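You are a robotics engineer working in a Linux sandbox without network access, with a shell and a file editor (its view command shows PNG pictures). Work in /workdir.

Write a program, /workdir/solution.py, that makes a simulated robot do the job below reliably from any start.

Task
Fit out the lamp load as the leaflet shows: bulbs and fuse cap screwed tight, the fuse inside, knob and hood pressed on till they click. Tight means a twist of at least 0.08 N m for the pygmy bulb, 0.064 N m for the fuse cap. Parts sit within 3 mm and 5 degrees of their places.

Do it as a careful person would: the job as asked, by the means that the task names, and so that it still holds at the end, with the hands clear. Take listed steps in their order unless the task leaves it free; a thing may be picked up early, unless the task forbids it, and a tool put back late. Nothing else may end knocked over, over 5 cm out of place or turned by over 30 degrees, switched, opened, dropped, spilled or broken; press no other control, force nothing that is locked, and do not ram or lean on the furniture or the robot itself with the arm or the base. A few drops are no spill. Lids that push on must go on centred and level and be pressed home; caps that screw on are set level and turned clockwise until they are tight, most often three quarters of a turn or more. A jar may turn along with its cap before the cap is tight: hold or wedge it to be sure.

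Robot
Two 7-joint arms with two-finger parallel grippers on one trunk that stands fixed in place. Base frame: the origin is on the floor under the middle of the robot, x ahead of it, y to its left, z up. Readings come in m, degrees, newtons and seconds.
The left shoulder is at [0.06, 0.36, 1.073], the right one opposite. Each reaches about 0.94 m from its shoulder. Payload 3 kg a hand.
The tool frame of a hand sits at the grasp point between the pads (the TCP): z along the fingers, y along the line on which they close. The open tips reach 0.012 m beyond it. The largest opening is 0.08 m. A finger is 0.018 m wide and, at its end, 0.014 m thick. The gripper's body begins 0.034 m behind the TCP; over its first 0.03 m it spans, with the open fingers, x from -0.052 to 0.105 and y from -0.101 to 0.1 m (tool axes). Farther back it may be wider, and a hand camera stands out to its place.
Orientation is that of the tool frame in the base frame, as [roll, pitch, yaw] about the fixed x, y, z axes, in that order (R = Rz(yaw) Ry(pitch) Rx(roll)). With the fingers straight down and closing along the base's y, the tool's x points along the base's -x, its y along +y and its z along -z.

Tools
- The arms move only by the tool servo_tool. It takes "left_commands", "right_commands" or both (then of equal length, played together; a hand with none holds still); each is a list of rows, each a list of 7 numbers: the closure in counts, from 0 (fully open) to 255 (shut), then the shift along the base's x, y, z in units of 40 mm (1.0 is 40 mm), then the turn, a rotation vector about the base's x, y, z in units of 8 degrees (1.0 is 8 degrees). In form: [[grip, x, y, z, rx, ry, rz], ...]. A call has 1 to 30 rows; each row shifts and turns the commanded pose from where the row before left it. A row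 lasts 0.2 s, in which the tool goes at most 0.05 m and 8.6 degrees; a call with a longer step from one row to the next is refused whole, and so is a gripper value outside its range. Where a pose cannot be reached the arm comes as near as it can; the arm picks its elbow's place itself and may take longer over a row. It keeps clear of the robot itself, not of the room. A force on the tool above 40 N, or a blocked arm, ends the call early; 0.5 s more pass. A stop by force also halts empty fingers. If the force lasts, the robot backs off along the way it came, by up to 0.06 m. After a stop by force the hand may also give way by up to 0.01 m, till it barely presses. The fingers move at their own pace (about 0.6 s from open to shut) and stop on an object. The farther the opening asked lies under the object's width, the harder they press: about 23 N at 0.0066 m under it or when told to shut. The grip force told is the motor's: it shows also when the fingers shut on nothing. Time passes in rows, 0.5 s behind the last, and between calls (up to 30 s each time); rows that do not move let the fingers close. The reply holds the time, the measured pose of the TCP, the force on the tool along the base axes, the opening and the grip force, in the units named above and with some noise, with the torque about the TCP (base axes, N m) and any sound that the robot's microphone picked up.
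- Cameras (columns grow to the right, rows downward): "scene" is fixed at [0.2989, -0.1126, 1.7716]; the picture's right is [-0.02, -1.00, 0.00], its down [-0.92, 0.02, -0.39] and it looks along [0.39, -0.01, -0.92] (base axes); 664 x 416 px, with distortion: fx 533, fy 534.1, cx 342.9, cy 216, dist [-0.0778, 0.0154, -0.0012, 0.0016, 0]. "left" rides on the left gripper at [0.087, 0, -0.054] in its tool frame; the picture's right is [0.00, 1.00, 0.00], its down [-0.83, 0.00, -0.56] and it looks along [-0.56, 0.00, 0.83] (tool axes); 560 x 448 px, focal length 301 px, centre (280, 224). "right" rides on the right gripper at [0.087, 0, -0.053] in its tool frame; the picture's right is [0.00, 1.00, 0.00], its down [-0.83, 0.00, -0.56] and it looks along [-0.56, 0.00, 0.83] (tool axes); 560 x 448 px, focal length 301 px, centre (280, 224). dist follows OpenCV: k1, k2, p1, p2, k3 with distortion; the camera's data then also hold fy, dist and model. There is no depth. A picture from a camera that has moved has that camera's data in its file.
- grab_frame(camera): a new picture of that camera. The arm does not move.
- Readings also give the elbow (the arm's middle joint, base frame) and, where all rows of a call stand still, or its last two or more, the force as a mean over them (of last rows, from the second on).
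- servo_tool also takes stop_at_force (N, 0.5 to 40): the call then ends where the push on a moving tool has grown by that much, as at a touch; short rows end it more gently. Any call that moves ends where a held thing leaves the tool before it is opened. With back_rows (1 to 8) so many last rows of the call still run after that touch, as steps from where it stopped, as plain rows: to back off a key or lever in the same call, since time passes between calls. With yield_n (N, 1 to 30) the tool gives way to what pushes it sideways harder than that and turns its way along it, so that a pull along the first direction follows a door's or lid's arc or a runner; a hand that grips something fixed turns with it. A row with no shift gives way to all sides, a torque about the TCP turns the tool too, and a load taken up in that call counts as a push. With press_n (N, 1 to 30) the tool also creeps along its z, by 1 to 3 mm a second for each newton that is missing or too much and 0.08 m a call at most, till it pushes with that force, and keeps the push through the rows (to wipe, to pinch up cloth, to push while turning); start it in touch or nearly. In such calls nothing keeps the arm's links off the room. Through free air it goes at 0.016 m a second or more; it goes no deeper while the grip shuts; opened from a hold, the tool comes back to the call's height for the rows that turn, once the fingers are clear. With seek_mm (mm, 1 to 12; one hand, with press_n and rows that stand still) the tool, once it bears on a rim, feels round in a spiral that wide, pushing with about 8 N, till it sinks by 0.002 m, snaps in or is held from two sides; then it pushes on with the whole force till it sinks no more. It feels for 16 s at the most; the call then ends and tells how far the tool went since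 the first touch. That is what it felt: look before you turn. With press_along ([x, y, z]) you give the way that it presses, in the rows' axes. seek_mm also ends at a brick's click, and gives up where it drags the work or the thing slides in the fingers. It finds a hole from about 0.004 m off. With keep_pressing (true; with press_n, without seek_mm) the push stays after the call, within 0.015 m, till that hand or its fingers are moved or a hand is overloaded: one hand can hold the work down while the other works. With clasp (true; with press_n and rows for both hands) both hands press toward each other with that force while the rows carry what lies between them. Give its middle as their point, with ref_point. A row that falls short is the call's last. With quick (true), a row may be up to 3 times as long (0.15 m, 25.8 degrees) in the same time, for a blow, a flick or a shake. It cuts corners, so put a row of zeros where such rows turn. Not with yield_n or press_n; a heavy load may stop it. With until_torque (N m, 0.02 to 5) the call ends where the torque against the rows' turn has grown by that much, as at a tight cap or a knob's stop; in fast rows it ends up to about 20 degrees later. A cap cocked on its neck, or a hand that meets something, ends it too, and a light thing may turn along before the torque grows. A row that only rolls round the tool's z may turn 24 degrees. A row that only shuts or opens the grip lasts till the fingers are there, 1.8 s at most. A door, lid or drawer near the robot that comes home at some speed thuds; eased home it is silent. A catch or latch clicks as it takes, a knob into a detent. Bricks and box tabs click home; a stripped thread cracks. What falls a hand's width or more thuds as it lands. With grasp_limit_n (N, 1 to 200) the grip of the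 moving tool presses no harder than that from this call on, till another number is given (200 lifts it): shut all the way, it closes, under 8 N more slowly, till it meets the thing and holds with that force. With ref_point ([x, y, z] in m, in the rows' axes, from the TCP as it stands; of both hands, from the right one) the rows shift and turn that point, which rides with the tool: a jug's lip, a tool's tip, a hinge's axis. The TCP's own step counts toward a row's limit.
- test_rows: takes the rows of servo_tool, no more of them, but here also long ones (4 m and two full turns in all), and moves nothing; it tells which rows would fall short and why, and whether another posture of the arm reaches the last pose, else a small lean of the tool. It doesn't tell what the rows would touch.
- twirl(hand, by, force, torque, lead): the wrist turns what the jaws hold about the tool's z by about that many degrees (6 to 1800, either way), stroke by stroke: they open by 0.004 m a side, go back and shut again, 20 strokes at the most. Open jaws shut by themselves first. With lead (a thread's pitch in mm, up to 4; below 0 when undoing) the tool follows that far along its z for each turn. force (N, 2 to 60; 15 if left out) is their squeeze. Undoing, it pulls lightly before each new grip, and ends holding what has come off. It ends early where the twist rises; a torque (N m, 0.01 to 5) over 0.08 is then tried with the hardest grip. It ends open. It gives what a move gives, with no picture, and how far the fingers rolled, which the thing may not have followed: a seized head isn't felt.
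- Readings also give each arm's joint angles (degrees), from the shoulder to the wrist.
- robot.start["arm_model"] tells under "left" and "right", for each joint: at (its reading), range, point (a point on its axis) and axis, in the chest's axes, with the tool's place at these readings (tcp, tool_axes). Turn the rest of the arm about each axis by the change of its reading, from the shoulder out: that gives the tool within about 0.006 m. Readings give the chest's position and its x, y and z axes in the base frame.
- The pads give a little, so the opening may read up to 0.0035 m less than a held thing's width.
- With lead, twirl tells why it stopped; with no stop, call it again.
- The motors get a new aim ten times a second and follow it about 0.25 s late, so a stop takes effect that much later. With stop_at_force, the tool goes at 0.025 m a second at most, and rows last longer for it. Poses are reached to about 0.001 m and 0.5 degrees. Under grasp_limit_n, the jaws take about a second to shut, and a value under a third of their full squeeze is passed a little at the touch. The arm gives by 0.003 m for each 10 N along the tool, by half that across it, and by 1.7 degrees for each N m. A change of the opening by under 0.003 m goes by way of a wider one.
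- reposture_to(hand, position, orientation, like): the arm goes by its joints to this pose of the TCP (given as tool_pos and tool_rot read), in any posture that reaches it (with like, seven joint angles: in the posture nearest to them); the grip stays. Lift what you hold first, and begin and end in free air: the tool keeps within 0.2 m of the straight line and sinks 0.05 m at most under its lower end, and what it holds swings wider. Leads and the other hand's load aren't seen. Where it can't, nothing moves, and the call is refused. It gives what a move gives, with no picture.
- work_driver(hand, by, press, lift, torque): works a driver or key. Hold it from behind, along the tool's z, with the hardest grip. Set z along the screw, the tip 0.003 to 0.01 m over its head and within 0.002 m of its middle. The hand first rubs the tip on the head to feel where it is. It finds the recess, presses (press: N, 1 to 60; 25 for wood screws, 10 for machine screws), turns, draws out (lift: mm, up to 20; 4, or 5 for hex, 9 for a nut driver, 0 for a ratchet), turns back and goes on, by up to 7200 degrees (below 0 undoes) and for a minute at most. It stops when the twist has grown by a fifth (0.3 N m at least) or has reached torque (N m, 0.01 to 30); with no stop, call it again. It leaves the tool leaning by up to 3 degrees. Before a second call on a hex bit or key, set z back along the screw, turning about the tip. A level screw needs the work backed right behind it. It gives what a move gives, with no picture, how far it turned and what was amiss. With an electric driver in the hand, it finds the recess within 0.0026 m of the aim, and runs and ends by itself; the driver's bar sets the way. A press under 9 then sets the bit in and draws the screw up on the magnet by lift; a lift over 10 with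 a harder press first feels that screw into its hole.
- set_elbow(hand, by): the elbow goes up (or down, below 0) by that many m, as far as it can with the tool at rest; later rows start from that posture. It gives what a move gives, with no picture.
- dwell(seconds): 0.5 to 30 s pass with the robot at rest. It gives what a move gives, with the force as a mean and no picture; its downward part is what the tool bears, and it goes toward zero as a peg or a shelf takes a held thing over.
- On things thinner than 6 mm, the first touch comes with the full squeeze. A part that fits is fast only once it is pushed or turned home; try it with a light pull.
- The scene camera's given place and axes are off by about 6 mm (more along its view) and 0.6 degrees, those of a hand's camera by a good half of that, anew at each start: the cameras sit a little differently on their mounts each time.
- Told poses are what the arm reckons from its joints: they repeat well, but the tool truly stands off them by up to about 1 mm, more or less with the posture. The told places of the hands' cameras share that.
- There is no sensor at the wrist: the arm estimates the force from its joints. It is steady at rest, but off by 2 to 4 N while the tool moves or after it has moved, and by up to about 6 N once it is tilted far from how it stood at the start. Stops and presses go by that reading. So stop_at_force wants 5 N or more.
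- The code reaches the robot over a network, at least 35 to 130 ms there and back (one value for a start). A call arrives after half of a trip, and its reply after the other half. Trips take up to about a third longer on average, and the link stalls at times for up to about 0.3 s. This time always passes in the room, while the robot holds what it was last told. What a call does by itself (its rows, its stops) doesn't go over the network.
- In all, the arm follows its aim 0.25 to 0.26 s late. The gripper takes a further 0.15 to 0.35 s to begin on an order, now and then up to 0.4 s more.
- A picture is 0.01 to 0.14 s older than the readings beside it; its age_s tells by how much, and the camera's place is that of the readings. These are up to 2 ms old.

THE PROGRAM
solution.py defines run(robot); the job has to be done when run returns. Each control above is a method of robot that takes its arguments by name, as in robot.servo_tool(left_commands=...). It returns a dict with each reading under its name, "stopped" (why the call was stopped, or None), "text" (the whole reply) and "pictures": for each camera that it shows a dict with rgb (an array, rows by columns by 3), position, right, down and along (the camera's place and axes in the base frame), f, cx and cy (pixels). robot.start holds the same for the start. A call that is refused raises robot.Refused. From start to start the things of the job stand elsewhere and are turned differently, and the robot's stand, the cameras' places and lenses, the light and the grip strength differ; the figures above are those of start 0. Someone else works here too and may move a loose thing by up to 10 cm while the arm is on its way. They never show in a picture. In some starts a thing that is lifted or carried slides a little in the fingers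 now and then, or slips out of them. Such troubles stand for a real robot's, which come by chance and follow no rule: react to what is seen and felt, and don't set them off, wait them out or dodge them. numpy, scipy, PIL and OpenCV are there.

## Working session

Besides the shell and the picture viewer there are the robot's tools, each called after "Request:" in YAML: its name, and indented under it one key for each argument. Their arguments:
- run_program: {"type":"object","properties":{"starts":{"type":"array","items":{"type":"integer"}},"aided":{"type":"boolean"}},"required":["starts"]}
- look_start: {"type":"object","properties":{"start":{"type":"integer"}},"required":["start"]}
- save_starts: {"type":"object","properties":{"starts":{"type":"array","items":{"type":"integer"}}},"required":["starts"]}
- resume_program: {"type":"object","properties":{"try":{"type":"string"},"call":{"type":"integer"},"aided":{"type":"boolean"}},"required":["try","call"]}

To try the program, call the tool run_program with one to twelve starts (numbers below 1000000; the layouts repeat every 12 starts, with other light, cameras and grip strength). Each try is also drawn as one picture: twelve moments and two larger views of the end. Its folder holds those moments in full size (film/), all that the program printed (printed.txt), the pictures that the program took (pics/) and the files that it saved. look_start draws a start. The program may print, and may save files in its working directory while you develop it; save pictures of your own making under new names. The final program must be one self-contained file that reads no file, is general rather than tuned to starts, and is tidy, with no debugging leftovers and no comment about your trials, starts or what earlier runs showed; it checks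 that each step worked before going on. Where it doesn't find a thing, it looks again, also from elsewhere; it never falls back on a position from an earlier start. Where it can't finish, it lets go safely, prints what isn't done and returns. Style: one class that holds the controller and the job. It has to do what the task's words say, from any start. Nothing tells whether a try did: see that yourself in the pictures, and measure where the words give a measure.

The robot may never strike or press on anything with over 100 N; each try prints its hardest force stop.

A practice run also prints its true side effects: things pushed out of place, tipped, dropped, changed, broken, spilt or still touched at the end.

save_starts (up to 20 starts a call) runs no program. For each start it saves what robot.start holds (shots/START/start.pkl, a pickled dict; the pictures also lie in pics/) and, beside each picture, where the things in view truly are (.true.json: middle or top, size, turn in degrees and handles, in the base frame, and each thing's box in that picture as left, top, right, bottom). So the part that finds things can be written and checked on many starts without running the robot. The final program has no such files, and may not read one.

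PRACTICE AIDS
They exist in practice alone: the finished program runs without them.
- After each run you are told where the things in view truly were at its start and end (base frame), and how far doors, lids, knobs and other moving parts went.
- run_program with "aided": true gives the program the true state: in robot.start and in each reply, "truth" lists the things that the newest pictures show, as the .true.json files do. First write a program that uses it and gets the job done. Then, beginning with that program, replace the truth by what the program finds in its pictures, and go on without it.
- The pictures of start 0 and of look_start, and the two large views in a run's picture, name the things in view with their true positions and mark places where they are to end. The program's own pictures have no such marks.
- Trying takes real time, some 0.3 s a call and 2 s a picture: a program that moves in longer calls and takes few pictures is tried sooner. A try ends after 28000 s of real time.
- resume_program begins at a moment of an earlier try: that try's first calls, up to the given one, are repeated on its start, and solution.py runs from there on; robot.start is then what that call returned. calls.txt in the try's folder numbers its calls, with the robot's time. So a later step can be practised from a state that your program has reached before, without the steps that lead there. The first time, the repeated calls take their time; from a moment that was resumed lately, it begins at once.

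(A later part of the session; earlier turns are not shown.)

```bash
cd /workdir; ls; ls dev dev/src; wc -l dev/src/*.py; cat dev/build.sh
```

```text
dev
pics
runs
shots
solution.py
start0
dev:
base.py
build.sh
cal.pkl
core.py
ed.py
fit0.py
grid.py
h1.py
h_drop.py
h_noscrew.py
inhand.py
last.sh
lg.sh
mont.py
off.py
old
smoke.py
src
t1.py
t10.py
t11.py
t12.py
t2.py
t3.py
t4.py
t5.py
t6.py
t7.py
t8.py
t9.py

dev/src:
a_geom.py
b_vision.py
c_job.py
d_job.py
z_debug.py
  206 dev/src/a_geom.py
  191 dev/src/b_vision.py
  360 dev/src/c_job.py
  352 dev/src/d_job.py
   73 dev/src/z_debug.py
 1182 total
#!/bin/bash
# build.sh [clean | hookfile]
cd /workdir/dev/src
cat a_geom.py b_vision.py c_job.py d_job.py > ../core.py
python3 - "$1" <<'P'
import sys, textwrap
core = open('../core.py').read(); arg = sys.argv[1]
if arg != 'clean':
    hook = textwrap.indent(open('/workdir/dev/' + arg).read(), '    ').strip() if arg else 'pass'
    core += open('z_debug.py').read().replace('HOOK', hook)
compile(core, 'solution.py', 'exec')
open('/workdir/solution.py', 'w').write(core)
P
```

```bash
cd /workdir/dev/src; cat a_geom.py
```

```text
"""Fit out the lamp load: three bulbs, the fuse, its cap, the knob and the hood.

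The left arm does the job with its hand camera. Every thing is modelled as a few convex
pieces, which serve to find it in pictures, to tell what hides it, and to keep the hand clear.
Poses are 4 x 4 matrices in metres; shapes are written in millimetres.
"""
from itertools import product
from operator import itemgetter
from types import SimpleNamespace as Record

import cv2
import numpy as np
from numpy.linalg import inv, norm
from scipy.ndimage import maximum_filter1d
from scipy.optimize import least_squares
from scipy.spatial import ConvexHull, cKDTree
from scipy.spatial.transform import Rotation

MM = 1e-3
DEG = np.pi / 180


# ---------------------------------------------------------------- poses

def frame(position=(0, 0, 0), rotation=np.eye(3)):
    pose = np.eye(4)
    pose[:3, :3], pose[:3, 3] = rotation, position
    return pose


def shift(x=0.0, y=0.0, z=0.0):
    return frame((x, y, z))


def rotation_by(vector):
    return cv2.Rodrigues(np.array(vector, float))[0]


def turn(x=0.0, y=0.0, z=0.0):
    return frame(rotation=rotation_by(np.array([x, y, z]) * DEG))


def nudge(pose, step):
    """The pose shifted by step[:3] and turned about its own origin by step[3:]."""
    return frame(pose[:3, 3] + step[:3], rotation_by(step[3:]) @ pose[:3, :3])


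def step_between(start, end):
    vector = Rotation.from_matrix(end[:3, :3] @ start[:3, :3].T).as_rotvec()
    return np.r_[end[:3, 3] - start[:3, 3], vector]


def apply(pose, points):
    return np.asarray(points) @ pose[:3, :3].T + pose[:3, 3]


def hand_down(yaw, lean):
    """Fingers down and closing along y, leant forward by lean, then turned by yaw."""
    return turn(z=yaw) @ turn(y=180 - lean)


def heading(pose):
    return np.arctan2(-pose[0, 1], pose[1, 1]) / DEG


def tilt(pose):
    return np.arccos(np.clip(pose[2, 2], -1, 1)) / DEG


def at_height(pose, height):
    return shift(z=height - pose[2, 3]) @ pose


def resting(pose, stance):
    """A stance, which is a height and a tilt about y, at the place and heading of a pose."""
    return shift(*pose[:2, 3]) @ turn(z=heading(pose)) @ stance


def unrolled(pose):
    """The same pose of a round thing, with its y axis level."""
    return frame(pose[:3, 3]) @ turn(z=np.arctan2(pose[1, 2], pose[0, 2]) / DEG) @ turn(y=tilt(pose))


def is_near(pose, other, distance, degrees):
    step = step_between(pose, other)
    return norm(step[:3]) < distance and norm(step[3:]) < degrees * DEG


def wrist_heading(tool):
    """The tool's heading, counted within the span that the last joint can turn."""
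    return (heading(tool) - 110) % 360 - 250


def path_between(start, end, pace):
    """Poses from start to end, at most pace apart, that swing the wrist the way it can go."""
    first, last = wrist_heading(start), wrist_heading(end)
    lean = step_between(turn(z=-first) @ frame(rotation=start[:3, :3]), turn(z=-last) @ frame(rotation=end[:3, :3]))
    way = end[:3, 3] - start[:3, 3]
    count = int(max(norm(way) / pace, np.hypot(last - first, norm(lean) / DEG) / 8.4)) + 1
    return [frame(start[:3, 3] + share * way) @ turn(z=first + share * (last - first))
            @ nudge(turn(z=-first) @ frame(rotation=start[:3, :3]), share * lean)
            for share in np.arange(1, count + 1) / count]


def grid(*spans, step):
    """All points, step apart, within the given (low, high) spans."""
    axes = [np.linspace(low, high, int((high - low) / step) // 2 * 2 + 1) if high - low >= 2 * step
            else [(low + high) / 2] for low, high in spans]
    return np.stack(np.meshgrid(*axes), -1).reshape(-1, len(spans))


# ---------------------------------------------------------------- shapes

def lathe(*profile, x=0.0, y=0.0):
    """Points of a round body from (radius, height) pairs."""
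    angle = np.arange(32) * np.pi / 16
    return np.vstack([np.c_[x + r * np.cos(angle), y + r * np.sin(angle), np.full(32, z)]
                      for r, z in profile])


def block(xs, ys, zs):
    return np.array([(x, y, z) for x in xs for y in ys for z in zs], float)


def skin(points, triangles, spacing):
    """Evenly spread points on a surface of triangles."""
    found = []
    for a, b, c in points[triangles]:
        n = int(max(norm(b - a), norm(c - a), norm(c - b)) / spacing) + 1
        i, j = np.nonzero(np.add.outer(np.arange(n + 1), np.arange(n + 1)) <= n)
        found.append(a + (np.outer(i, b - a) + np.outer(j, c - a)) / n)
    found = np.vstack(found)
    return found[np.unique(np.round(found / spacing), axis=0, return_index=True)[1]]


def shape(solids, marks=(), spacing=3.0):
    """A thing's model: convex solids, and flat marks whose outlines show on it."""
    solids = [np.asarray(points) * MM for points in solids]
    hulls = [ConvexHull(points) for points in solids]
    corners = np.vstack(solids)
    return Record(
        outlines=solids + [np.asarray(points) * MM for points in marks],
        planes=[np.unique(hull.equations.round(6), axis=0) for hull in hulls],
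        bounds=[(points.min(0), points.max(0)) for points in solids],
        skin=np.vstack([skin(p, h.simplices, spacing * MM) for p, h in zip(solids, hulls)]),
        corners=corners, middle=(corners.min(0) + corners.max(0)) / 2, size=np.ptp(corners, axis=0))


SOCKETS = [(22, -44), (22, 44), (22, 0)]
HOLDER = (-29, 58)
SHAFT = (-29, -58)
RACK_HOLES = [-70.5, -23.5, 23.5, 70.5]

CASE = shape(
    [block((-51.6, 51.6), (-94, 94), (2.6, 37)),
     np.vstack([block((-1, 45), (-70.5, 70.5), (37, 40.6)), block((1.7, 42.3), (-67.8, 67.8), (44,))]),
     lathe((7.8, 38.7), (7.8, 55.9), x=HOLDER[0], y=HOLDER[1]),
     lathe((10.9, 37), (10.9, 38.7), x=HOLDER[0], y=HOLDER[1]),
     lathe((2.9, 41), (2.9, 54.2), (2.3, 55.2), x=SHAFT[0], y=SHAFT[1]),
     lathe((5.25, 37), (5.25, 41), x=SHAFT[0], y=SHAFT[1])]
    + [lathe((13.5, 44), (13.5, 65), x=x, y=y) for x, y in SOCKETS],
    [lathe((13.5, 65), x=x, y=y) for x, y in SOCKETS], spacing=4)
RACK = shape([block((-95, 95), (-20, 20), (0, 16))], [block((-95, 95), (-20, 20), (16,))], spacing=4)
BULB = shape([lathe((7, 18.8), (13, 31.5), (13, 45.7), (11, 50), (7.3, 52.5), (2, 53.9)),
              lathe((2.9, 0), (6.6, 4.1), (6.6, 18.8))])
FUSE = shape([lathe((3.05, 0), (3.05, 31.4))], [lathe((3.05, 6)), lathe((3.05, 25.7))], spacing=2)
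CAP = shape([lathe((11.6, 0), (11.6, 26.7))], [lathe((11.6, 26.7)), lathe((11.6, 0)), lathe((8.3, 0))])
KNOB = shape([lathe((12.1, 0), (12.1, 17.5))], [lathe((9.1, 18))])
HOOD = shape([block((-74, 74), (-26.5, 26.5), (0, 80))], spacing=4)
LEAFLET = shape([np.vstack([block((0, 3), (-420, 0), (0,)), block((140, 143), (-420, 0), (265,))]),
                 block((0, 193), (-420, 0), (0, 1.5))], spacing=8)

FINGER = shape([block((-9, 9), (0, 14), (-5, 12)),
                np.vstack([block((-9, 9), (8, 14.5), (-5,)), block((-11, 11), (19, 27), (-22,))]),
                np.vstack([block((-11, 11), (19, 27), (-22,)), block((-11, 11), (12, 30), (-35,))])])
PAD_EDGES = np.array([[(-9, 41.5, -4.5), (-9, 46.8, -4.5)], [(-9, 40, -3), (-9, 40, 1)],
                      [(-7, 48.3, -4.5), (4, 48.3, -4.5)], [(7, 50.3, -2.5), (7, 50.3, 8.8)],
                      [(7, 41.5, 11.8), (7, 48.3, 11.8)]]) * MM
OPEN_PADS = Record(outlines=[*PAD_EDGES, *PAD_EDGES * (1, -1, 1)], planes=[], bounds=[])
PALM = shape([block((-22, 22), (-101, 101), (-105, -34)),
              block((-52, -22), (-18, 18), (-83, -45)),
              block((74, 113), (-19, 19), (-86, -47)),
              block((22, 90), (-10, 10), (-105, -70)),
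              lathe((48, -105), (48, -150)),
              lathe((75, -150), (75, -270))], spacing=20)


def hand_bodies(tool, opening):
    """The gripper's (shape, pose) bodies."""
    return [(FINGER, tool @ shift(y=opening / 2)), (FINGER, tool @ turn(z=180) @ shift(y=opening / 2)),
            (PALM, tool)]


def gap(bodies, points, floor, enough):
    """The room between (shape, pose) bodies and some points or the floor, up to enough."""
    for model, pose in bodies:
        corners = apply(pose, model.corners)
        enough = min(enough, corners[:, 2].min() - floor)
        local = points[points[:, 2] > corners[:, 2].min() - enough]
        local = apply(inv(pose), local[((local > corners.min(0) - enough) & (local < corners.max(0) + enough)).all(1)])
        for planes, (low, high) in zip(model.planes, model.bounds):
            if enough <= 0:
                return 0.0
            near = local[((local > low - enough) & (local < high + enough)).all(1)]
            enough = (near @ planes[:, :3].T + planes[:, 3]).max(1).min(initial=enough)
    return max(enough, 0.0)
```

```bash
cd /workdir/dev/src; cat b_vision.py
```

```text
# ---------------------------------------------------------------- pictures

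def project(view, camera, points):
    seen = (points - camera[:3, 3]) @ camera[:3, :3]
    return view.centre + view.focal * seen[..., :2] / np.maximum(seen[..., 2:], 0.003)


def within(view, pixels, border):
    return ((pixels >= border) & (pixels < np.array(view.image.shape[1::-1]) - border)).all(-1)


def hidden(eye, points, model, pose, owners=-1):
    """Which points a thing hides from the eye; no solid hides the points that it owns."""
    start, points = apply(inv(pose), eye), apply(inv(pose), points)
    ends = points - (points - start) / norm(points - start, axis=1, keepdims=True) * 2.5 * MM
    blocked = np.zeros(len(points), bool)
    for index, (planes, (low, high)) in enumerate(zip(model.planes, model.bounds)):
        near = ((np.minimum(start, ends) < high + MM) & (np.maximum(start, ends) > low - MM)).all(1)
        near &= ~blocked & (owners != index)
        if near.any():
            a = planes[:, :3] @ start + planes[:, 3] - 0.5 * MM
            b = ends[near] @ planes[:, :3].T + planes[:, 3] - 0.5 * MM
            crossing = a / np.where(a == b, 1e-12, a - b)
            enter = np.where((a > 0) & (b <= 0), crossing, 0).max(1)
            leave = np.where((a <= 0) & (b > 0), crossing, 1).min(1)
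            blocked[near] = (enter < leave) & ~((a > 0) & (b > 0)).any(1)
    return blocked


def trace(view, camera, model, pose, others=(), spacing=3.0):
    """Visible points on a thing's outlines, in its own frame, with their normals in the picture."""
    points, normals, owners = [], [], []
    for index, piece in enumerate(model.outlines):
        pixels = project(view, camera, apply(pose, piece))
        depth = np.maximum(apply(inv(camera) @ pose, piece)[:, 2], 0.003)
        a = cv2.convexHull(pixels.astype(np.float32), returnPoints=False).ravel()
        b = np.roll(a, -1)
        side = pixels[b] - pixels[a]
        length = norm(side, axis=1) + 1e-9
        run = np.r_[0, np.cumsum(length)]
        gap = max(spacing, run[-1] / 200)
        along = np.arange(gap / 2, run[-1], gap)
        k = np.searchsorted(run, along) - 1
        share = (along - run[k]) / length[k]
        share = share * depth[a[k]] / (share * depth[a[k]] + (1 - share) * depth[b[k]])
        points.append(piece[a[k]] + share[:, None] * (piece[b[k]] - piece[a[k]]))
        normals.append(np.c_[side[k, 1], -side[k, 0]] / length[k, None])
        owners.append(np.full(len(k), index))
    points, normals, owners = np.vstack(points), np.vstack(normals), np.concatenate(owners)
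    placed = apply(pose, points)
    keep = within(view, project(view, camera, placed), 6)
    keep[keep] = ~hidden(camera[:3, 3], placed[keep], model, pose, owners[keep])
    for other in others:
        keep[keep] = ~hidden(camera[:3, 3], placed[keep], *other)
    return points[keep], normals[keep]


def nearest_edges(image, pixels, normals, reach):
    """For each pixel, how far along its normal the most likely edge lies, and its strength."""
    steps = np.arange(-reach - 1.5, reach + 1.51, 0.25)
    tangents = normals[:, ::-1] * (-1, 1)
    profile = 0
    for aside in (-1, 0, 1):
        spots = (pixels + aside * tangents)[:, None] + steps[:, None] * normals[:, None]
        profile = profile + cv2.remap(image, spots.astype(np.float32), None, cv2.INTER_CUBIC) / 3
    slope, steps = norm(profile[:, 6:] - profile[:, :-6], axis=2), steps[3:-3]
    left, mid, right = slope[:, :-2], slope[:, 1:-1], slope[:, 2:]
    merit = np.sqrt(mid) * np.exp(-0.5 * (steps[1:-1] / reach) ** 2) * ((mid >= left) & (mid > right))
    best = (np.arange(len(pixels)), merit.argmax(1))
    bend = np.minimum(left[best] - 2 * mid[best] + right[best], -1e-9)
    offsets = steps[1:-1][best[1]] + 0.125 * (left[best] - right[best]) / bend
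    return offsets, mid[best] * (merit[best] > 0)


def read_picture(picture):
    """A picture with its camera, and maps that tell for eight directions how clear its edges are."""
    axes = np.array([picture['right'], picture['down'], picture['along']]).T
    image = cv2.GaussianBlur(picture['rgb'].astype(np.float32), (0, 0), 0.6)
    dx, dy = (cv2.Sobel(image, -1, *order) * 0.1875 for order in ((1, 0), (0, 1)))
    slopes = [norm(dx * np.cos(a) + dy * np.sin(a), axis=2) for a in np.arange(8, dtype=np.float32) * (np.pi / 8)]
    grain = float(np.median(slopes[0]))
    edges = [np.clip((slopes[k] - slopes[k - 4] - grain) / (slopes[k] + 5), 0, 1) for k in range(8)]
    return Record(image=image, grain=grain, edges=np.array([cv2.dilate(e, np.ones((3, 3))) for e in edges]),
                  camera=frame(picture['position'], Rotation.from_matrix(axes).as_matrix()),
                  focal=picture['f'], centre=np.array([picture['cx'], picture['cy']]) - 0.5)


def tints(view, grey):
    """Masks of the colours that tell the things apart; grey is the colour of the worktop."""
    red, green, blue = np.log((view.image + 4) / (grey + 4)).transpose(2, 0, 1)
    around = cv2.medianBlur(view.image[..., 1].astype(np.uint8), 41).astype(np.float32)
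    lighter = np.log((view.image[..., 1] + 4) / (around + 4))
    plain = (red - blue < 0.4) & (blue - red < 0.2)
    return dict(blue=blue - red > 0.35,
                red=(red - green > 0.7) & (red - green > 2.5 * (green - blue)),
                brown=(red - blue > 0.3) & (red - green < 1.6 * (green - blue)),
                pale=plain & (lighter > 0.12))


def leeway(pose, millimetres, degrees, pivot=None):
    """How far a pose may be off: spreads along and about the pivot frame's axes, as steps of the pose."""
    pivot = frame(pose[:3, 3]) if pivot is None else pivot
    axes, arm = pivot[:3, :3], pose[:3, 3] - pivot[:3, 3]
    steps = np.block([[axes, np.cross(axes.T, arm).T], [np.zeros((3, 3)), axes]])
    return steps * np.r_[np.multiply(millimetres, MM), np.multiply(degrees, DEG)]


def fit(model, start, freedom, views, others, mount, reaches, mount_freedom=np.zeros(6)):
    """Fit a model's outlines to the edges of some views; if the camera's mount is free, the open pads too.

    Gives the pose, the mount, the share of the visible outline that lies on edges, and its length.
    """
    def unpack(x):
        return nudge(start, freedom @ x[:6]), mount @ nudge(np.eye(4), mount_freedom * x[6:])

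    def misses(x):
        pose, mounted = unpack(x)
        return np.concatenate([
            ((project(view, view.camera @ mounted, apply(pose if moves else view.tool, points)) - found) * normals).sum(1)
            for view, moves, points, normals, found in matches])

    x = np.zeros(12)
    free = np.flatnonzero(np.r_[norm(freedom, axis=0), mount_freedom])
    for reach in reaches:
        pose, mounted = unpack(x)
        matches, clear, scale = [], [], []
        for view, moves in product(views, (True, False) if mount_freedom.any() else (True,)):
            camera = view.camera @ mounted
            body = (model, pose, view.fingers + others) if moves else (OPEN_PADS, view.tool)
            points, normals = trace(view, camera, *body)
            if len(points):
                placed = apply(body[1], points)
                pixels = project(view, camera, placed)
                offsets, strength = nearest_edges(view.image, pixels, normals, reach)
                matches.append((view, moves, points, normals, pixels + offsets[:, None] * normals))
                clear.append(np.clip((strength - 2 * view.grain - 1) / 6, 0, 1))
                scale.append(0.3 + 0.15 * MM * view.focal / norm(placed - camera[:3, 3], axis=1))
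        if not matches:
            return Record(pose=start, mount=mount, support=0.0, seen=0)
        clear, scale = np.concatenate(clear), np.concatenate(scale)
        miss = misses(x)
        slopes = np.array([(misses(x + 0.01 * np.eye(12)[k]) - miss) / 0.01 for k in free]).T
        step = np.zeros(len(free))
        for width in (reach / 2, reach / 3, reach / 4, reach / 6, reach / 6):
            weight = clear / (2 * scale) ** 2 / (1 + ((miss + slopes @ step) / np.maximum(scale, width)) ** 2)
            step = -np.linalg.solve((slopes.T * weight) @ slopes + np.eye(len(free)),
                                    (slopes.T * weight) @ miss + x[free])
        x[free] += step
    pose, mounted = unpack(x)
    return Record(pose=pose, mount=mounted, seen=len(clear),
                  support=float(np.mean(clear * (np.abs(misses(x)) < 2 * scale))))


def scan(model, stances, spots, views, others, mount):
    """Try a model in each stance at each spot; gives the poses that match the edges best, best first."""
    results = []
    cells = np.floor((spots - spots.min(0, initial=9)) / (0.05, 0.05, 0.03))
    for cell, stance in product(np.unique(cells, axis=0), stances):
        local = spots[(cells == cell).all(1)]
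        scores, count = np.zeros(len(local)), 0
        for view in views:
            camera = view.camera @ mount
            points, normals = trace(view, camera, model, frame(local.mean(0)) @ stance, view.fingers + others, 4)
            some = slice(None, None, len(points) // 60 + 1)
            ways = np.round(np.arctan2(normals[some, 1], normals[some, 0]) * 8 / np.pi).astype(int) % 8
            pixels = project(view, camera, local[:, None] + apply(stance, points[some]))
            u, v = np.clip(np.round(pixels), 0, np.array(view.image.shape[1::-1]) - 1).astype(int).T
            scores += view.edges[ways[:, None], v, u].sum(0)
            count += len(ways)
        results.append((scores.max() / (count + 4 * len(views)), frame(local[scores.argmax()]) @ stance))
    return [pose for _, pose in sorted(results, key=lambda result: -result[0])]


def fit_to_blob(model, contour, view, camera):
    """The upright poses in which a model's silhouette best matches a blob's hull."""
    angle = np.arange(24) * np.pi / 12
    ways = np.array([np.cos(angle), np.sin(angle)])

    def placed(x):
        return frame(x[:3]) @ turn(z=x[3] / DEG)

    def misses(x):
        return (project(view, camera, apply(placed(x), model)) @ ways).max(0) - (contour @ ways).max(0)

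    ray = camera[:3, :3] @ np.r_[(contour.mean(0) - view.centre) / view.focal, 1]
    middle = camera[:3, 3] + ray * view.focal * norm(np.ptp(model, axis=0)) / norm(np.ptp(contour, axis=0))
    best = min((least_squares(misses, np.r_[middle, yaw * DEG], x_scale=(1, 1, 1, 10)) for yaw in (0, 45, 90, 135)),
               key=lambda result: result.cost)
    return [placed(best.x), placed(best.x) @ turn(z=180)]
```

```bash
cd /workdir/dev/src; cat c_job.py
```

```text
# ---------------------------------------------------------------- the job

def kind(name, model, tint, width, holds, squeeze, clear, mouth, rest, home, pitch=0.0, twist=None):
    """A kind of part, from millimetres.

    holds are the heights at which it may be gripped. The other heights are those of its foot over
    the worktop: clear of all beneath, at the mouth of its seat, set in, and screwed or pressed home.
    """
    return dict(name=name, model=model, tint=tint, squeeze=squeeze, holds=np.multiply(holds, MM), width=width * MM,
                clear=clear * MM, mouth=mouth * MM, rest=rest * MM, home=home * MM, pitch=pitch * MM, twist=twist)


BULB_KIND = kind('bulb', BULB, 'pale', 25.4, (44, 41), 15, clear=65, mouth=65, rest=56, home=49, pitch=2.82, twist=0.11)
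FUSE_KIND = kind('fuse', FUSE, 'pale', 6, (31,), 12, clear=55.9, mouth=55.9, rest=45, home=39)
CAP_KIND = kind('fuse cap', CAP, 'red', 23.5, (24, 21), 15, clear=71, mouth=55.9, rest=50.5, home=47.5, pitch=1.5, twist=0.09)
KNOB_KIND = kind('knob', KNOB, 'pale', 24, (17.5, 19), 200, clear=55.2, mouth=55.2, rest=41, home=41)
HOOD_KIND = kind('hood', HOOD, 'brown', 53, (70,), 200, clear=103, mouth=44, rest=37, home=37)

first = itemgetter(0)
OPEN = 0.08
REACH = 0.707
ROOMY = 6 * MM
WORK_AREA = ((-0.19, 0.19), (-0.28, 0.24))
SPARE_AREA = ((-0.125, -0.085), (-0.16, 0.16))
VIEWPOINTS = [((-0.045, -0.01, 0.02), 0.42, 0, -5), ((-0.02, 0.06, 0.035), 0.28, 35, 0),
              ((0, 0, 0.035), 0.21, -20, 22), ((0, 0, 0.035), 0.22, -90, 10), ((-0.03, -0.09, 0.035), 0.32, -50, 0)]
OTHER_VIEWPOINTS = [((0.07, 0.12, 0.02), 0.3, -10, 18), ((0.05, 0.1, 0.02), 0.3, -100, 0), ((-0.08, 0.13, 0.02), 0.28, 30, -5),
                    ((-0.1, -0.05, 0.02), 0.28, 0, -15), ((0.02, -0.13, 0.02), 0.33, -40, 15)]
TUMBLES = [turn(z=yaw) @ turn(y=lean) for lean in (0, 12, 60, 75, 90, 105, 120, 180)
           for yaw in np.linspace(0, 360, int(36 * np.sin(lean * DEG)) or 1, endpoint=False)]


class LampLoadFitter:
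    """Drives the left arm through the leaflet's steps and keeps track of where everything is."""

    def __init__(self, robot):
        self.robot = robot
        self.reply = robot.start
        self.aim = self.measured()
        self.opening = OPEN
        self.clicked = False
        self.mishaps = []
        self.shoulder = np.add(robot.start['chest position'], robot.start['arm_model']['left']['point'][0])
        self.eye = inv(self.aim) @ read_picture(robot.start['pictures']['left']).camera
        self.mount = np.eye(4)
        self.origin = None
        self.floor = -np.inf
        self.grey = None

        def thing(**facts):
            return Record(parent=None, local=None, stance=None, done=False, **facts)

        self.hand = thing(name='hand')
        self.case = thing(name='case', model=CASE, tint='blue')
        self.rack = thing(name='rack', model=RACK, tint='brown')
        self.leaflet = thing(name='leaflet', model=LEAFLET, tint=None)
        self.bulbs = [thing(seat=socket, **BULB_KIND) for socket in SOCKETS]
        self.fuse = thing(seat=HOLDER, **FUSE_KIND)
        self.cap = thing(seat=HOLDER, **CAP_KIND)
        self.knob = thing(seat=SHAFT, **KNOB_KIND)
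        self.hood = thing(seat=SOCKETS[2], **HOOD_KIND)
        self.parts = [*self.bulbs, self.fuse, self.cap, self.knob, self.hood]
        self.things = [self.case, self.rack, self.hood, self.leaflet, *self.parts[:-1]]

    # ------------------------------------------------------------ where things are

    def pose_of(self, thing):
        return thing.local if thing.parent is None else self.pose_of(thing.parent) @ thing.local

    def put(self, thing, pose, parent=None):
        thing.parent = parent
        thing.local = pose if parent is None else inv(self.pose_of(parent)) @ pose

    def forget(self, thing):
        thing.parent = thing.local = None

    def seat_of(self, part, height):
        return self.case.local @ shift(part.seat[0] * MM, part.seat[1] * MM, height) @ turn(z=-90)

    def is_located(self, thing):
        return thing.local is not None and (thing.parent is None or self.is_located(thing.parent))

    def located(self, *but):
        return [thing for thing in self.things if self.is_located(thing) and not any(thing is b for b in but)]

    def screens(self, thing):
        """The bodies that can hide a thing from the camera."""
        return [(other.model, self.pose_of(other)) for other in self.located(thing, self.hood, self.leaflet)]

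    def obstacles(self, *but):
        return np.vstack([np.zeros((0, 3))] + [apply(self.pose_of(thing), thing.model.skin)
                                               for thing in self.located(*but) if thing.parent is not self.hand])

    def load(self):
        return [part for part in self.parts if part.parent is self.hand]

    # ------------------------------------------------------------ moving

    def measured(self, side='left'):
        rotation = Rotation.from_euler('xyz', self.reply[f'{side}_tool_rot'], degrees=True)
        return frame(self.reply[f'{side}_tool_pos'], rotation.as_matrix())

    def row(self, step=np.zeros(6)):
        return [round(255 * (1 - self.opening / OPEN)), *step[:3] / 0.04, *step[3:] / DEG / 8]

    def rows_to(self, goal, pace):
        rows = []
        for pose in path_between(self.aim, goal, pace):
            step = step_between(self.aim, pose)
            step[:3] = step[:3].round(4)  # the arm takes its shifts in tenths of a millimetre
            rows.append(self.row(step))
            self.aim = nudge(self.aim, step)
        return rows

    def play(self, rows, **options):
        """Play rows on the left arm; False if something stopped them."""
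        for start in range(0, len(rows), 30):
            self.reply = self.robot.servo_tool(left_commands=rows[start:start + 30], **options)
            self.clicked |= any(line.startswith('heard') and ('snap' in line or 'click' in line)
                                for line in self.reply['text'].splitlines())
            self.hand.local = self.measured()
            if self.reply['stopped']:
                self.aim = self.measured()
                return False
        return True

    def move(self, goal, pace=0.01, **options):
        return self.play(self.rows_to(goal, pace) + [self.row()], **options)

    def settle(self, goal):
        """Go to a pose close by and take out most of what the arm lacks of it."""
        self.move(goal, 0.004)
        for _ in range(2):
            miss = step_between(self.measured(), goal)
            if norm(miss[:2]) < 0.5 * MM and abs(miss[2]) < MM and norm(miss[3:]) < 0.7 * DEG:
                break
            self.aim = nudge(self.aim, -0.5 * miss)
            self.move(goal, 0.004)

    def lower(self, goal, pace, force):
        """Go on to the goal until something resists twice; gives how far above the goal the hand ends."""
        for _ in range(2):
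            if self.play(self.rows_to(goal, pace), stop_at_force=force) or self.push() > 0.6 * force:
                break
        return self.measured()[2, 3] - goal[2, 3]

    def push(self):
        return self.reply['left_contact_force'][2]

    def set_fingers(self, opening, **options):
        self.opening = opening
        self.play([self.row()], **options)

    def rise(self, height=0.045):
        self.move(shift(z=height) @ self.aim, 0.012)

    def raised_clear(self, tool, width, points):
        """The pose, raised till the hand and its load are clear of the points."""
        while gap(hand_bodies(tool, width) + [(part.model, tool @ part.local) for part in self.load()],
                  points, self.floor, 0.012) < 0.011:
            tool = shift(z=0.004) @ tool
        return tool

    def clear_way(self, goal, width):
        """Poses from here to over the goal, which rise no sooner and no higher than they must."""
        points, stride = self.obstacles(), 1 if self.load() else 2
        way = [self.aim, *path_between(self.aim, goal, 0.02)]
        heights = maximum_filter1d([self.raised_clear(tool, width, points)[2, 3] for tool in way], 2 * stride + 1)
        heights = np.minimum(np.maximum.accumulate(heights), np.maximum.accumulate(heights[::-1])[::-1])
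        return [at_height(way[k], heights[k]) for k in (*range(0, len(way) - 1, stride), -1)]

    def travel(self, goal, opening=None):
        """Go to a pose in free air; False if it wasn't reached."""
        start, *way = self.clear_way(goal, max(self.reply['left_grip_width'], opening or 0))
        rows = self.rows_to(start, 0.015) + [self.row()]
        self.opening = self.opening if opening is None else opening
        for pose in way:
            rows += self.rows_to(pose, 0.03 if self.load() else 0.048)
        rows += [self.row()] + self.rows_to(goal, 0.015) + [self.row()] * 2
        return self.play(rows) and is_near(self.measured(), goal, 5 * MM, 3)

    def park_right_hand(self):
        way = self.shoulder * (1, -1, 1) + (0.39, -0.04, 0.01) - self.measured('right')[:3, 3]
        count = int(norm(way) / 0.045) + 1
        self.robot.servo_tool(right_commands=[[0, *way / count / 0.04, 0, 0, 0]] * count)

    # ------------------------------------------------------------ looking

    def look(self):
        view = read_picture(self.robot.grab_frame(camera='left')['pictures']['left'])
        view.tool = self.hand.local = view.camera @ inv(self.eye)
        view.fingers = hand_bodies(view.tool, self.reply['left_grip_width'])[:2]
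        return view

    def look_at(self, target, distance, yaw, lean):
        tool = hand_down(yaw, lean)
        tool[:3, 3] = target - apply(tool @ self.eye, (0, 0, distance))
        for _ in range(2):
            if self.travel(self.raised_clear(tool, OPEN, self.obstacles()), None if self.load() else OPEN):
                break
        return self.look()

    def look_round(self, viewpoints):
        return [self.look_at(self.origin + offset, *rest) for offset, *rest in viewpoints]

    def sight_case(self, target):
        """Look for the blue case round a target; gives the view and the case's pose, if it is there."""
        view = self.look_at(target, 0.42, 0, -5)
        blue = tints(view, np.median(view.image.reshape(-1, 3), axis=0))['blue']
        blobs = cv2.findContours(blue.astype(np.uint8), cv2.RETR_EXTERNAL, cv2.CHAIN_APPROX_NONE)[0]
        fits = [fit(CASE, pose, leeway(pose, (10, 10, 20), (1, 1, 4)), [view], [], self.mount, (6, 4, 3, 2))
                for blob in sorted(blobs, key=cv2.contourArea)[-3:] if cv2.contourArea(blob) > 1000
                for pose in fit_to_blob(CASE.outlines[0], blob[:, 0].astype(float), view, view.camera)]
        best = max(fits, key=lambda result: result.support * (result.seen > 100), default=None)
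        return view, resting(best.pose, shift(z=best.pose[2, 3])) if best and best.support > 0.6 else None

    def find_case(self):
        """Find the case, then measure it and the camera's mount from several sides; gives the views."""
        for ahead, aside in ((0.7, -0.3), (0.72, -0.25), (0.65, -0.35), (0.65, -0.1), (0.6, -0.5), (0.55, -0.3)):
            view, pose = self.sight_case(self.shoulder + (ahead, aside, -0.3))
            if pose is None:
                continue
            self.case.local, self.origin, self.floor = pose, pose[:3, 3], pose[2, 3]
            views = [view] + self.look_round(VIEWPOINTS[1:])
            best = fit(CASE, pose, leeway(pose, (10, 10, 10), (0.1, 0.1, 3)), views, [], self.mount,
                       (20, 14, 10, 7, 5, 3, 2, 2), np.repeat([4 * MM, 0.6 * DEG], 3))
            if best.support > 0.75:
                break
        else:
            raise RuntimeError('the case was not found')
        self.case.local, self.mount = best.pose, best.mount
        self.origin, self.floor = best.pose[:3, 3], best.pose[2, 3]
        self.case.stance = shift(z=self.floor)
        pixels = project(view, view.camera, self.origin + grid(*WORK_AREA, (0, 0), step=0.01))
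        self.grey = np.median(view.image[tuple(pixels[within(view, pixels, 1)].astype(int).T[::-1])], axis=0)
        return views

    def refine(self, thing, pose, views, tumbled=False):
        """Fit a thing that rests somewhere, starting close to its pose."""
        middle = frame(apply(pose, thing.model.middle))
        freedom = leeway(pose, *(((3, 3, 3), (8, 8, 8)) if tumbled else ((3, 3, 0.4), (0.15, 0.15, 2))), middle)
        result = fit(thing.model, pose, freedom, views, self.screens(thing), self.mount, (4, 4, 3, 2, 2)[not tumbled:])
        result.support *= result.seen / (result.seen + 3)
        return result

    def track(self, thing, views):
        """Follow a thing that should be about where it was; False if it isn't seen there."""
        if not self.is_located(thing):
            return False
        pose = resting(self.pose_of(thing), thing.stance)
        step = 2 * min(norm(view.camera[:3, 3] - pose[:3, 3]) / view.focal for view in views)
        spots = pose[:3, 3] + grid((-4 * MM, 4 * MM), (-4 * MM, 4 * MM), (0, 0), step=min(step, 2 * MM))
        guess = scan(thing.model, [frame(rotation=pose[:3, :3])], spots, views, self.screens(thing), self.mount)[0]
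        best, other = self.refine(thing, pose, views), self.refine(thing, guess, views)
        best = other if other.support > best.support + 0.03 else best
        if best.support > 0.45:
            self.put(thing, best.pose, thing.parent)
        return best.support > 0.45

    def tinted(self, thing, spots, views, slack):
        """For each view and spot: 1 if the thing's colour shows there, -1 if not, 0 if out of the picture."""
        votes = np.zeros((len(views), len(spots)))
        for vote, view in zip(votes, views):
            mask = cv2.dilate(tints(view, self.grey)[thing.tint].astype(np.uint8), np.ones((slack, slack)))
            pixels = project(view, view.camera @ self.mount, spots)
            seen = within(view, pixels, 1)
            vote[seen] = 2.0 * mask[tuple(pixels[seen].astype(int).T[::-1])] - 1
        return votes

    def strays(self, part, views):
        """Clumps of spots, clear of all known things, that show a part's colour from all sides."""
        spots = self.origin + grid(*WORK_AREA, (0.003, 0.09), step=2.5 * MM)
        votes = self.tinted(part, spots, views, 3)
        keep = (votes > 0).sum(0) > 1
        keep[keep] = cKDTree(self.obstacles()).query(spots[keep])[0] > 0.3 * part.width
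        spots, votes = spots[keep], votes[:, keep]
        for (vote, view), body in product(zip(votes, views), self.screens(part)):
            vote[hidden(view.camera[:3, 3], spots, *body)] = 0
        weights = np.maximum((votes > 0).sum(0) - 2 * (votes < 0).sum(0) - 1, 0)
        for _ in range(6):
            spots, weights = spots[weights > 0], weights[weights > 0]
            if len(spots):
                cells = np.unique(np.round(spots / 0.012), axis=0, return_inverse=True)[1].ravel()
                near = norm(spots - spots[cells == np.bincount(cells, weights ** 2).argmax()].mean(0), axis=1) < 0.02
                yield spots[near]
                weights[near] = 0

    def likely_places(self, thing, views):
        """Where to try a thing, the likeliest first, each with the trust that a match there earns."""
        def place(trust, spots, stances, parent=None, tumbled=False):
            return Record(trust=trust, spots=np.array(spots), stances=stances, parent=parent, tumbled=tumbled)

        if thing is self.leaflet:
            spots = self.origin + grid((-0.2, 0.15), (-0.3, -0.18), (0, 0), step=3 * MM)
            yield place(0.15, spots, [turn(z=yaw) for yaw in range(-9, 10, 3)])
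            return
        if thing.name not in ('bulb', 'fuse'):
            spots = self.origin + grid(*WORK_AREA, (0, 0), step=2.5 * MM)
            votes = self.tinted(thing, spots + (0, 0, thing.model.middle[2]), views, 13)
            stances = [turn(z=yaw) for yaw in range(0, dict(case=360, rack=180, hood=180).get(thing.name, 1), 4)]
            stances += [shift(z=thing.model.size[2]) @ turn(y=180)] * (thing is self.cap or thing is self.knob)
            yield place(0.04, spots[(votes > 0).sum(0) > 1.5 * (votes < 0).sum(0)], stances)
        elif self.is_located(self.rack):
            for hole in sorted(apply(self.rack.local, [(hole * MM, 0, 4 * MM) for hole in RACK_HOLES]), key=norm):
                if all(norm(self.pose_of(other)[:3, 3] - hole) > 0.01 for other in self.located()):
                    yield place(0.13, [hole], [np.eye(4)], self.rack)
        if thing is self.case or thing is self.rack:
            return
        seats = [self.seat_of(thing, height) for height in np.arange(thing.home, thing.rest + 3 * MM, MM)]
        yield place(0.02, [seat[:3, 3] for seat in seats], [frame(rotation=seats[0][:3, :3])],
                    None if thing is self.knob or thing is self.hood else self.case)
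        for spots in self.strays(thing, views) if thing is not self.hood else []:
            yield place(-0.03, spots, [stance @ frame(-thing.model.middle) for stance in TUMBLES], tumbled=True)

    def search(self, thing, views):
        """Look for a thing all over the work area, however it may have come to rest."""
        self.forget(thing)
        score, found = 0.6, None
        for place in self.likely_places(thing, views):
            tries = scan(thing.model, place.stances, place.spots, views, self.screens(thing), self.mount)[:6]
            best = max((self.refine(thing, pose, views, place.tumbled) for pose in tries),
                       key=lambda result: result.support * np.sqrt(result.seen), default=None)
            if best and best.support + place.trust > score:
                score, found = best.support + place.trust, (best.pose, place.parent)
            if score > 0.76:
                break
        if found:
            pose, parent = found
            askew = tilt(pose) > 3
            thing.stance = shift(z=pose[2, 3]) @ turn(y=tilt(pose) * askew)
            self.put(thing, unrolled(pose) if askew else pose, parent)

    def is_loose(self, thing):
        return not (thing.done or thing is self.leaflet or thing.parent and self.is_located(thing))

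    def locate(self, views):
        """Follow each loose thing in the views, and search for those that aren't where they were."""
        for group in ([self.case], [self.rack], self.things[2:]):
            for thing in group:
                if self.is_loose(thing) and not self.track(thing, views):
                    self.forget(thing)
            for thing in group:
                if not thing.done and not self.is_located(thing):
                    self.search(thing, views)
            if not self.is_located(self.case):
                return

    def survey(self, part):
        """Bring the places of the loose things up to date; look from all sides if one is missing."""
        views = self.look_round(VIEWPOINTS[:1])
        if all(self.track(thing, views) for thing in self.things if self.is_loose(thing)):
            return
        self.locate(views + self.look_round(VIEWPOINTS[1:]))
        for thing in (self.case, part):
            if not self.is_located(thing):
                self.locate(self.look_round(OTHER_VIEWPOINTS))
            if not self.is_located(thing):
                raise RuntimeError(f'the {thing.name} was not found')
```

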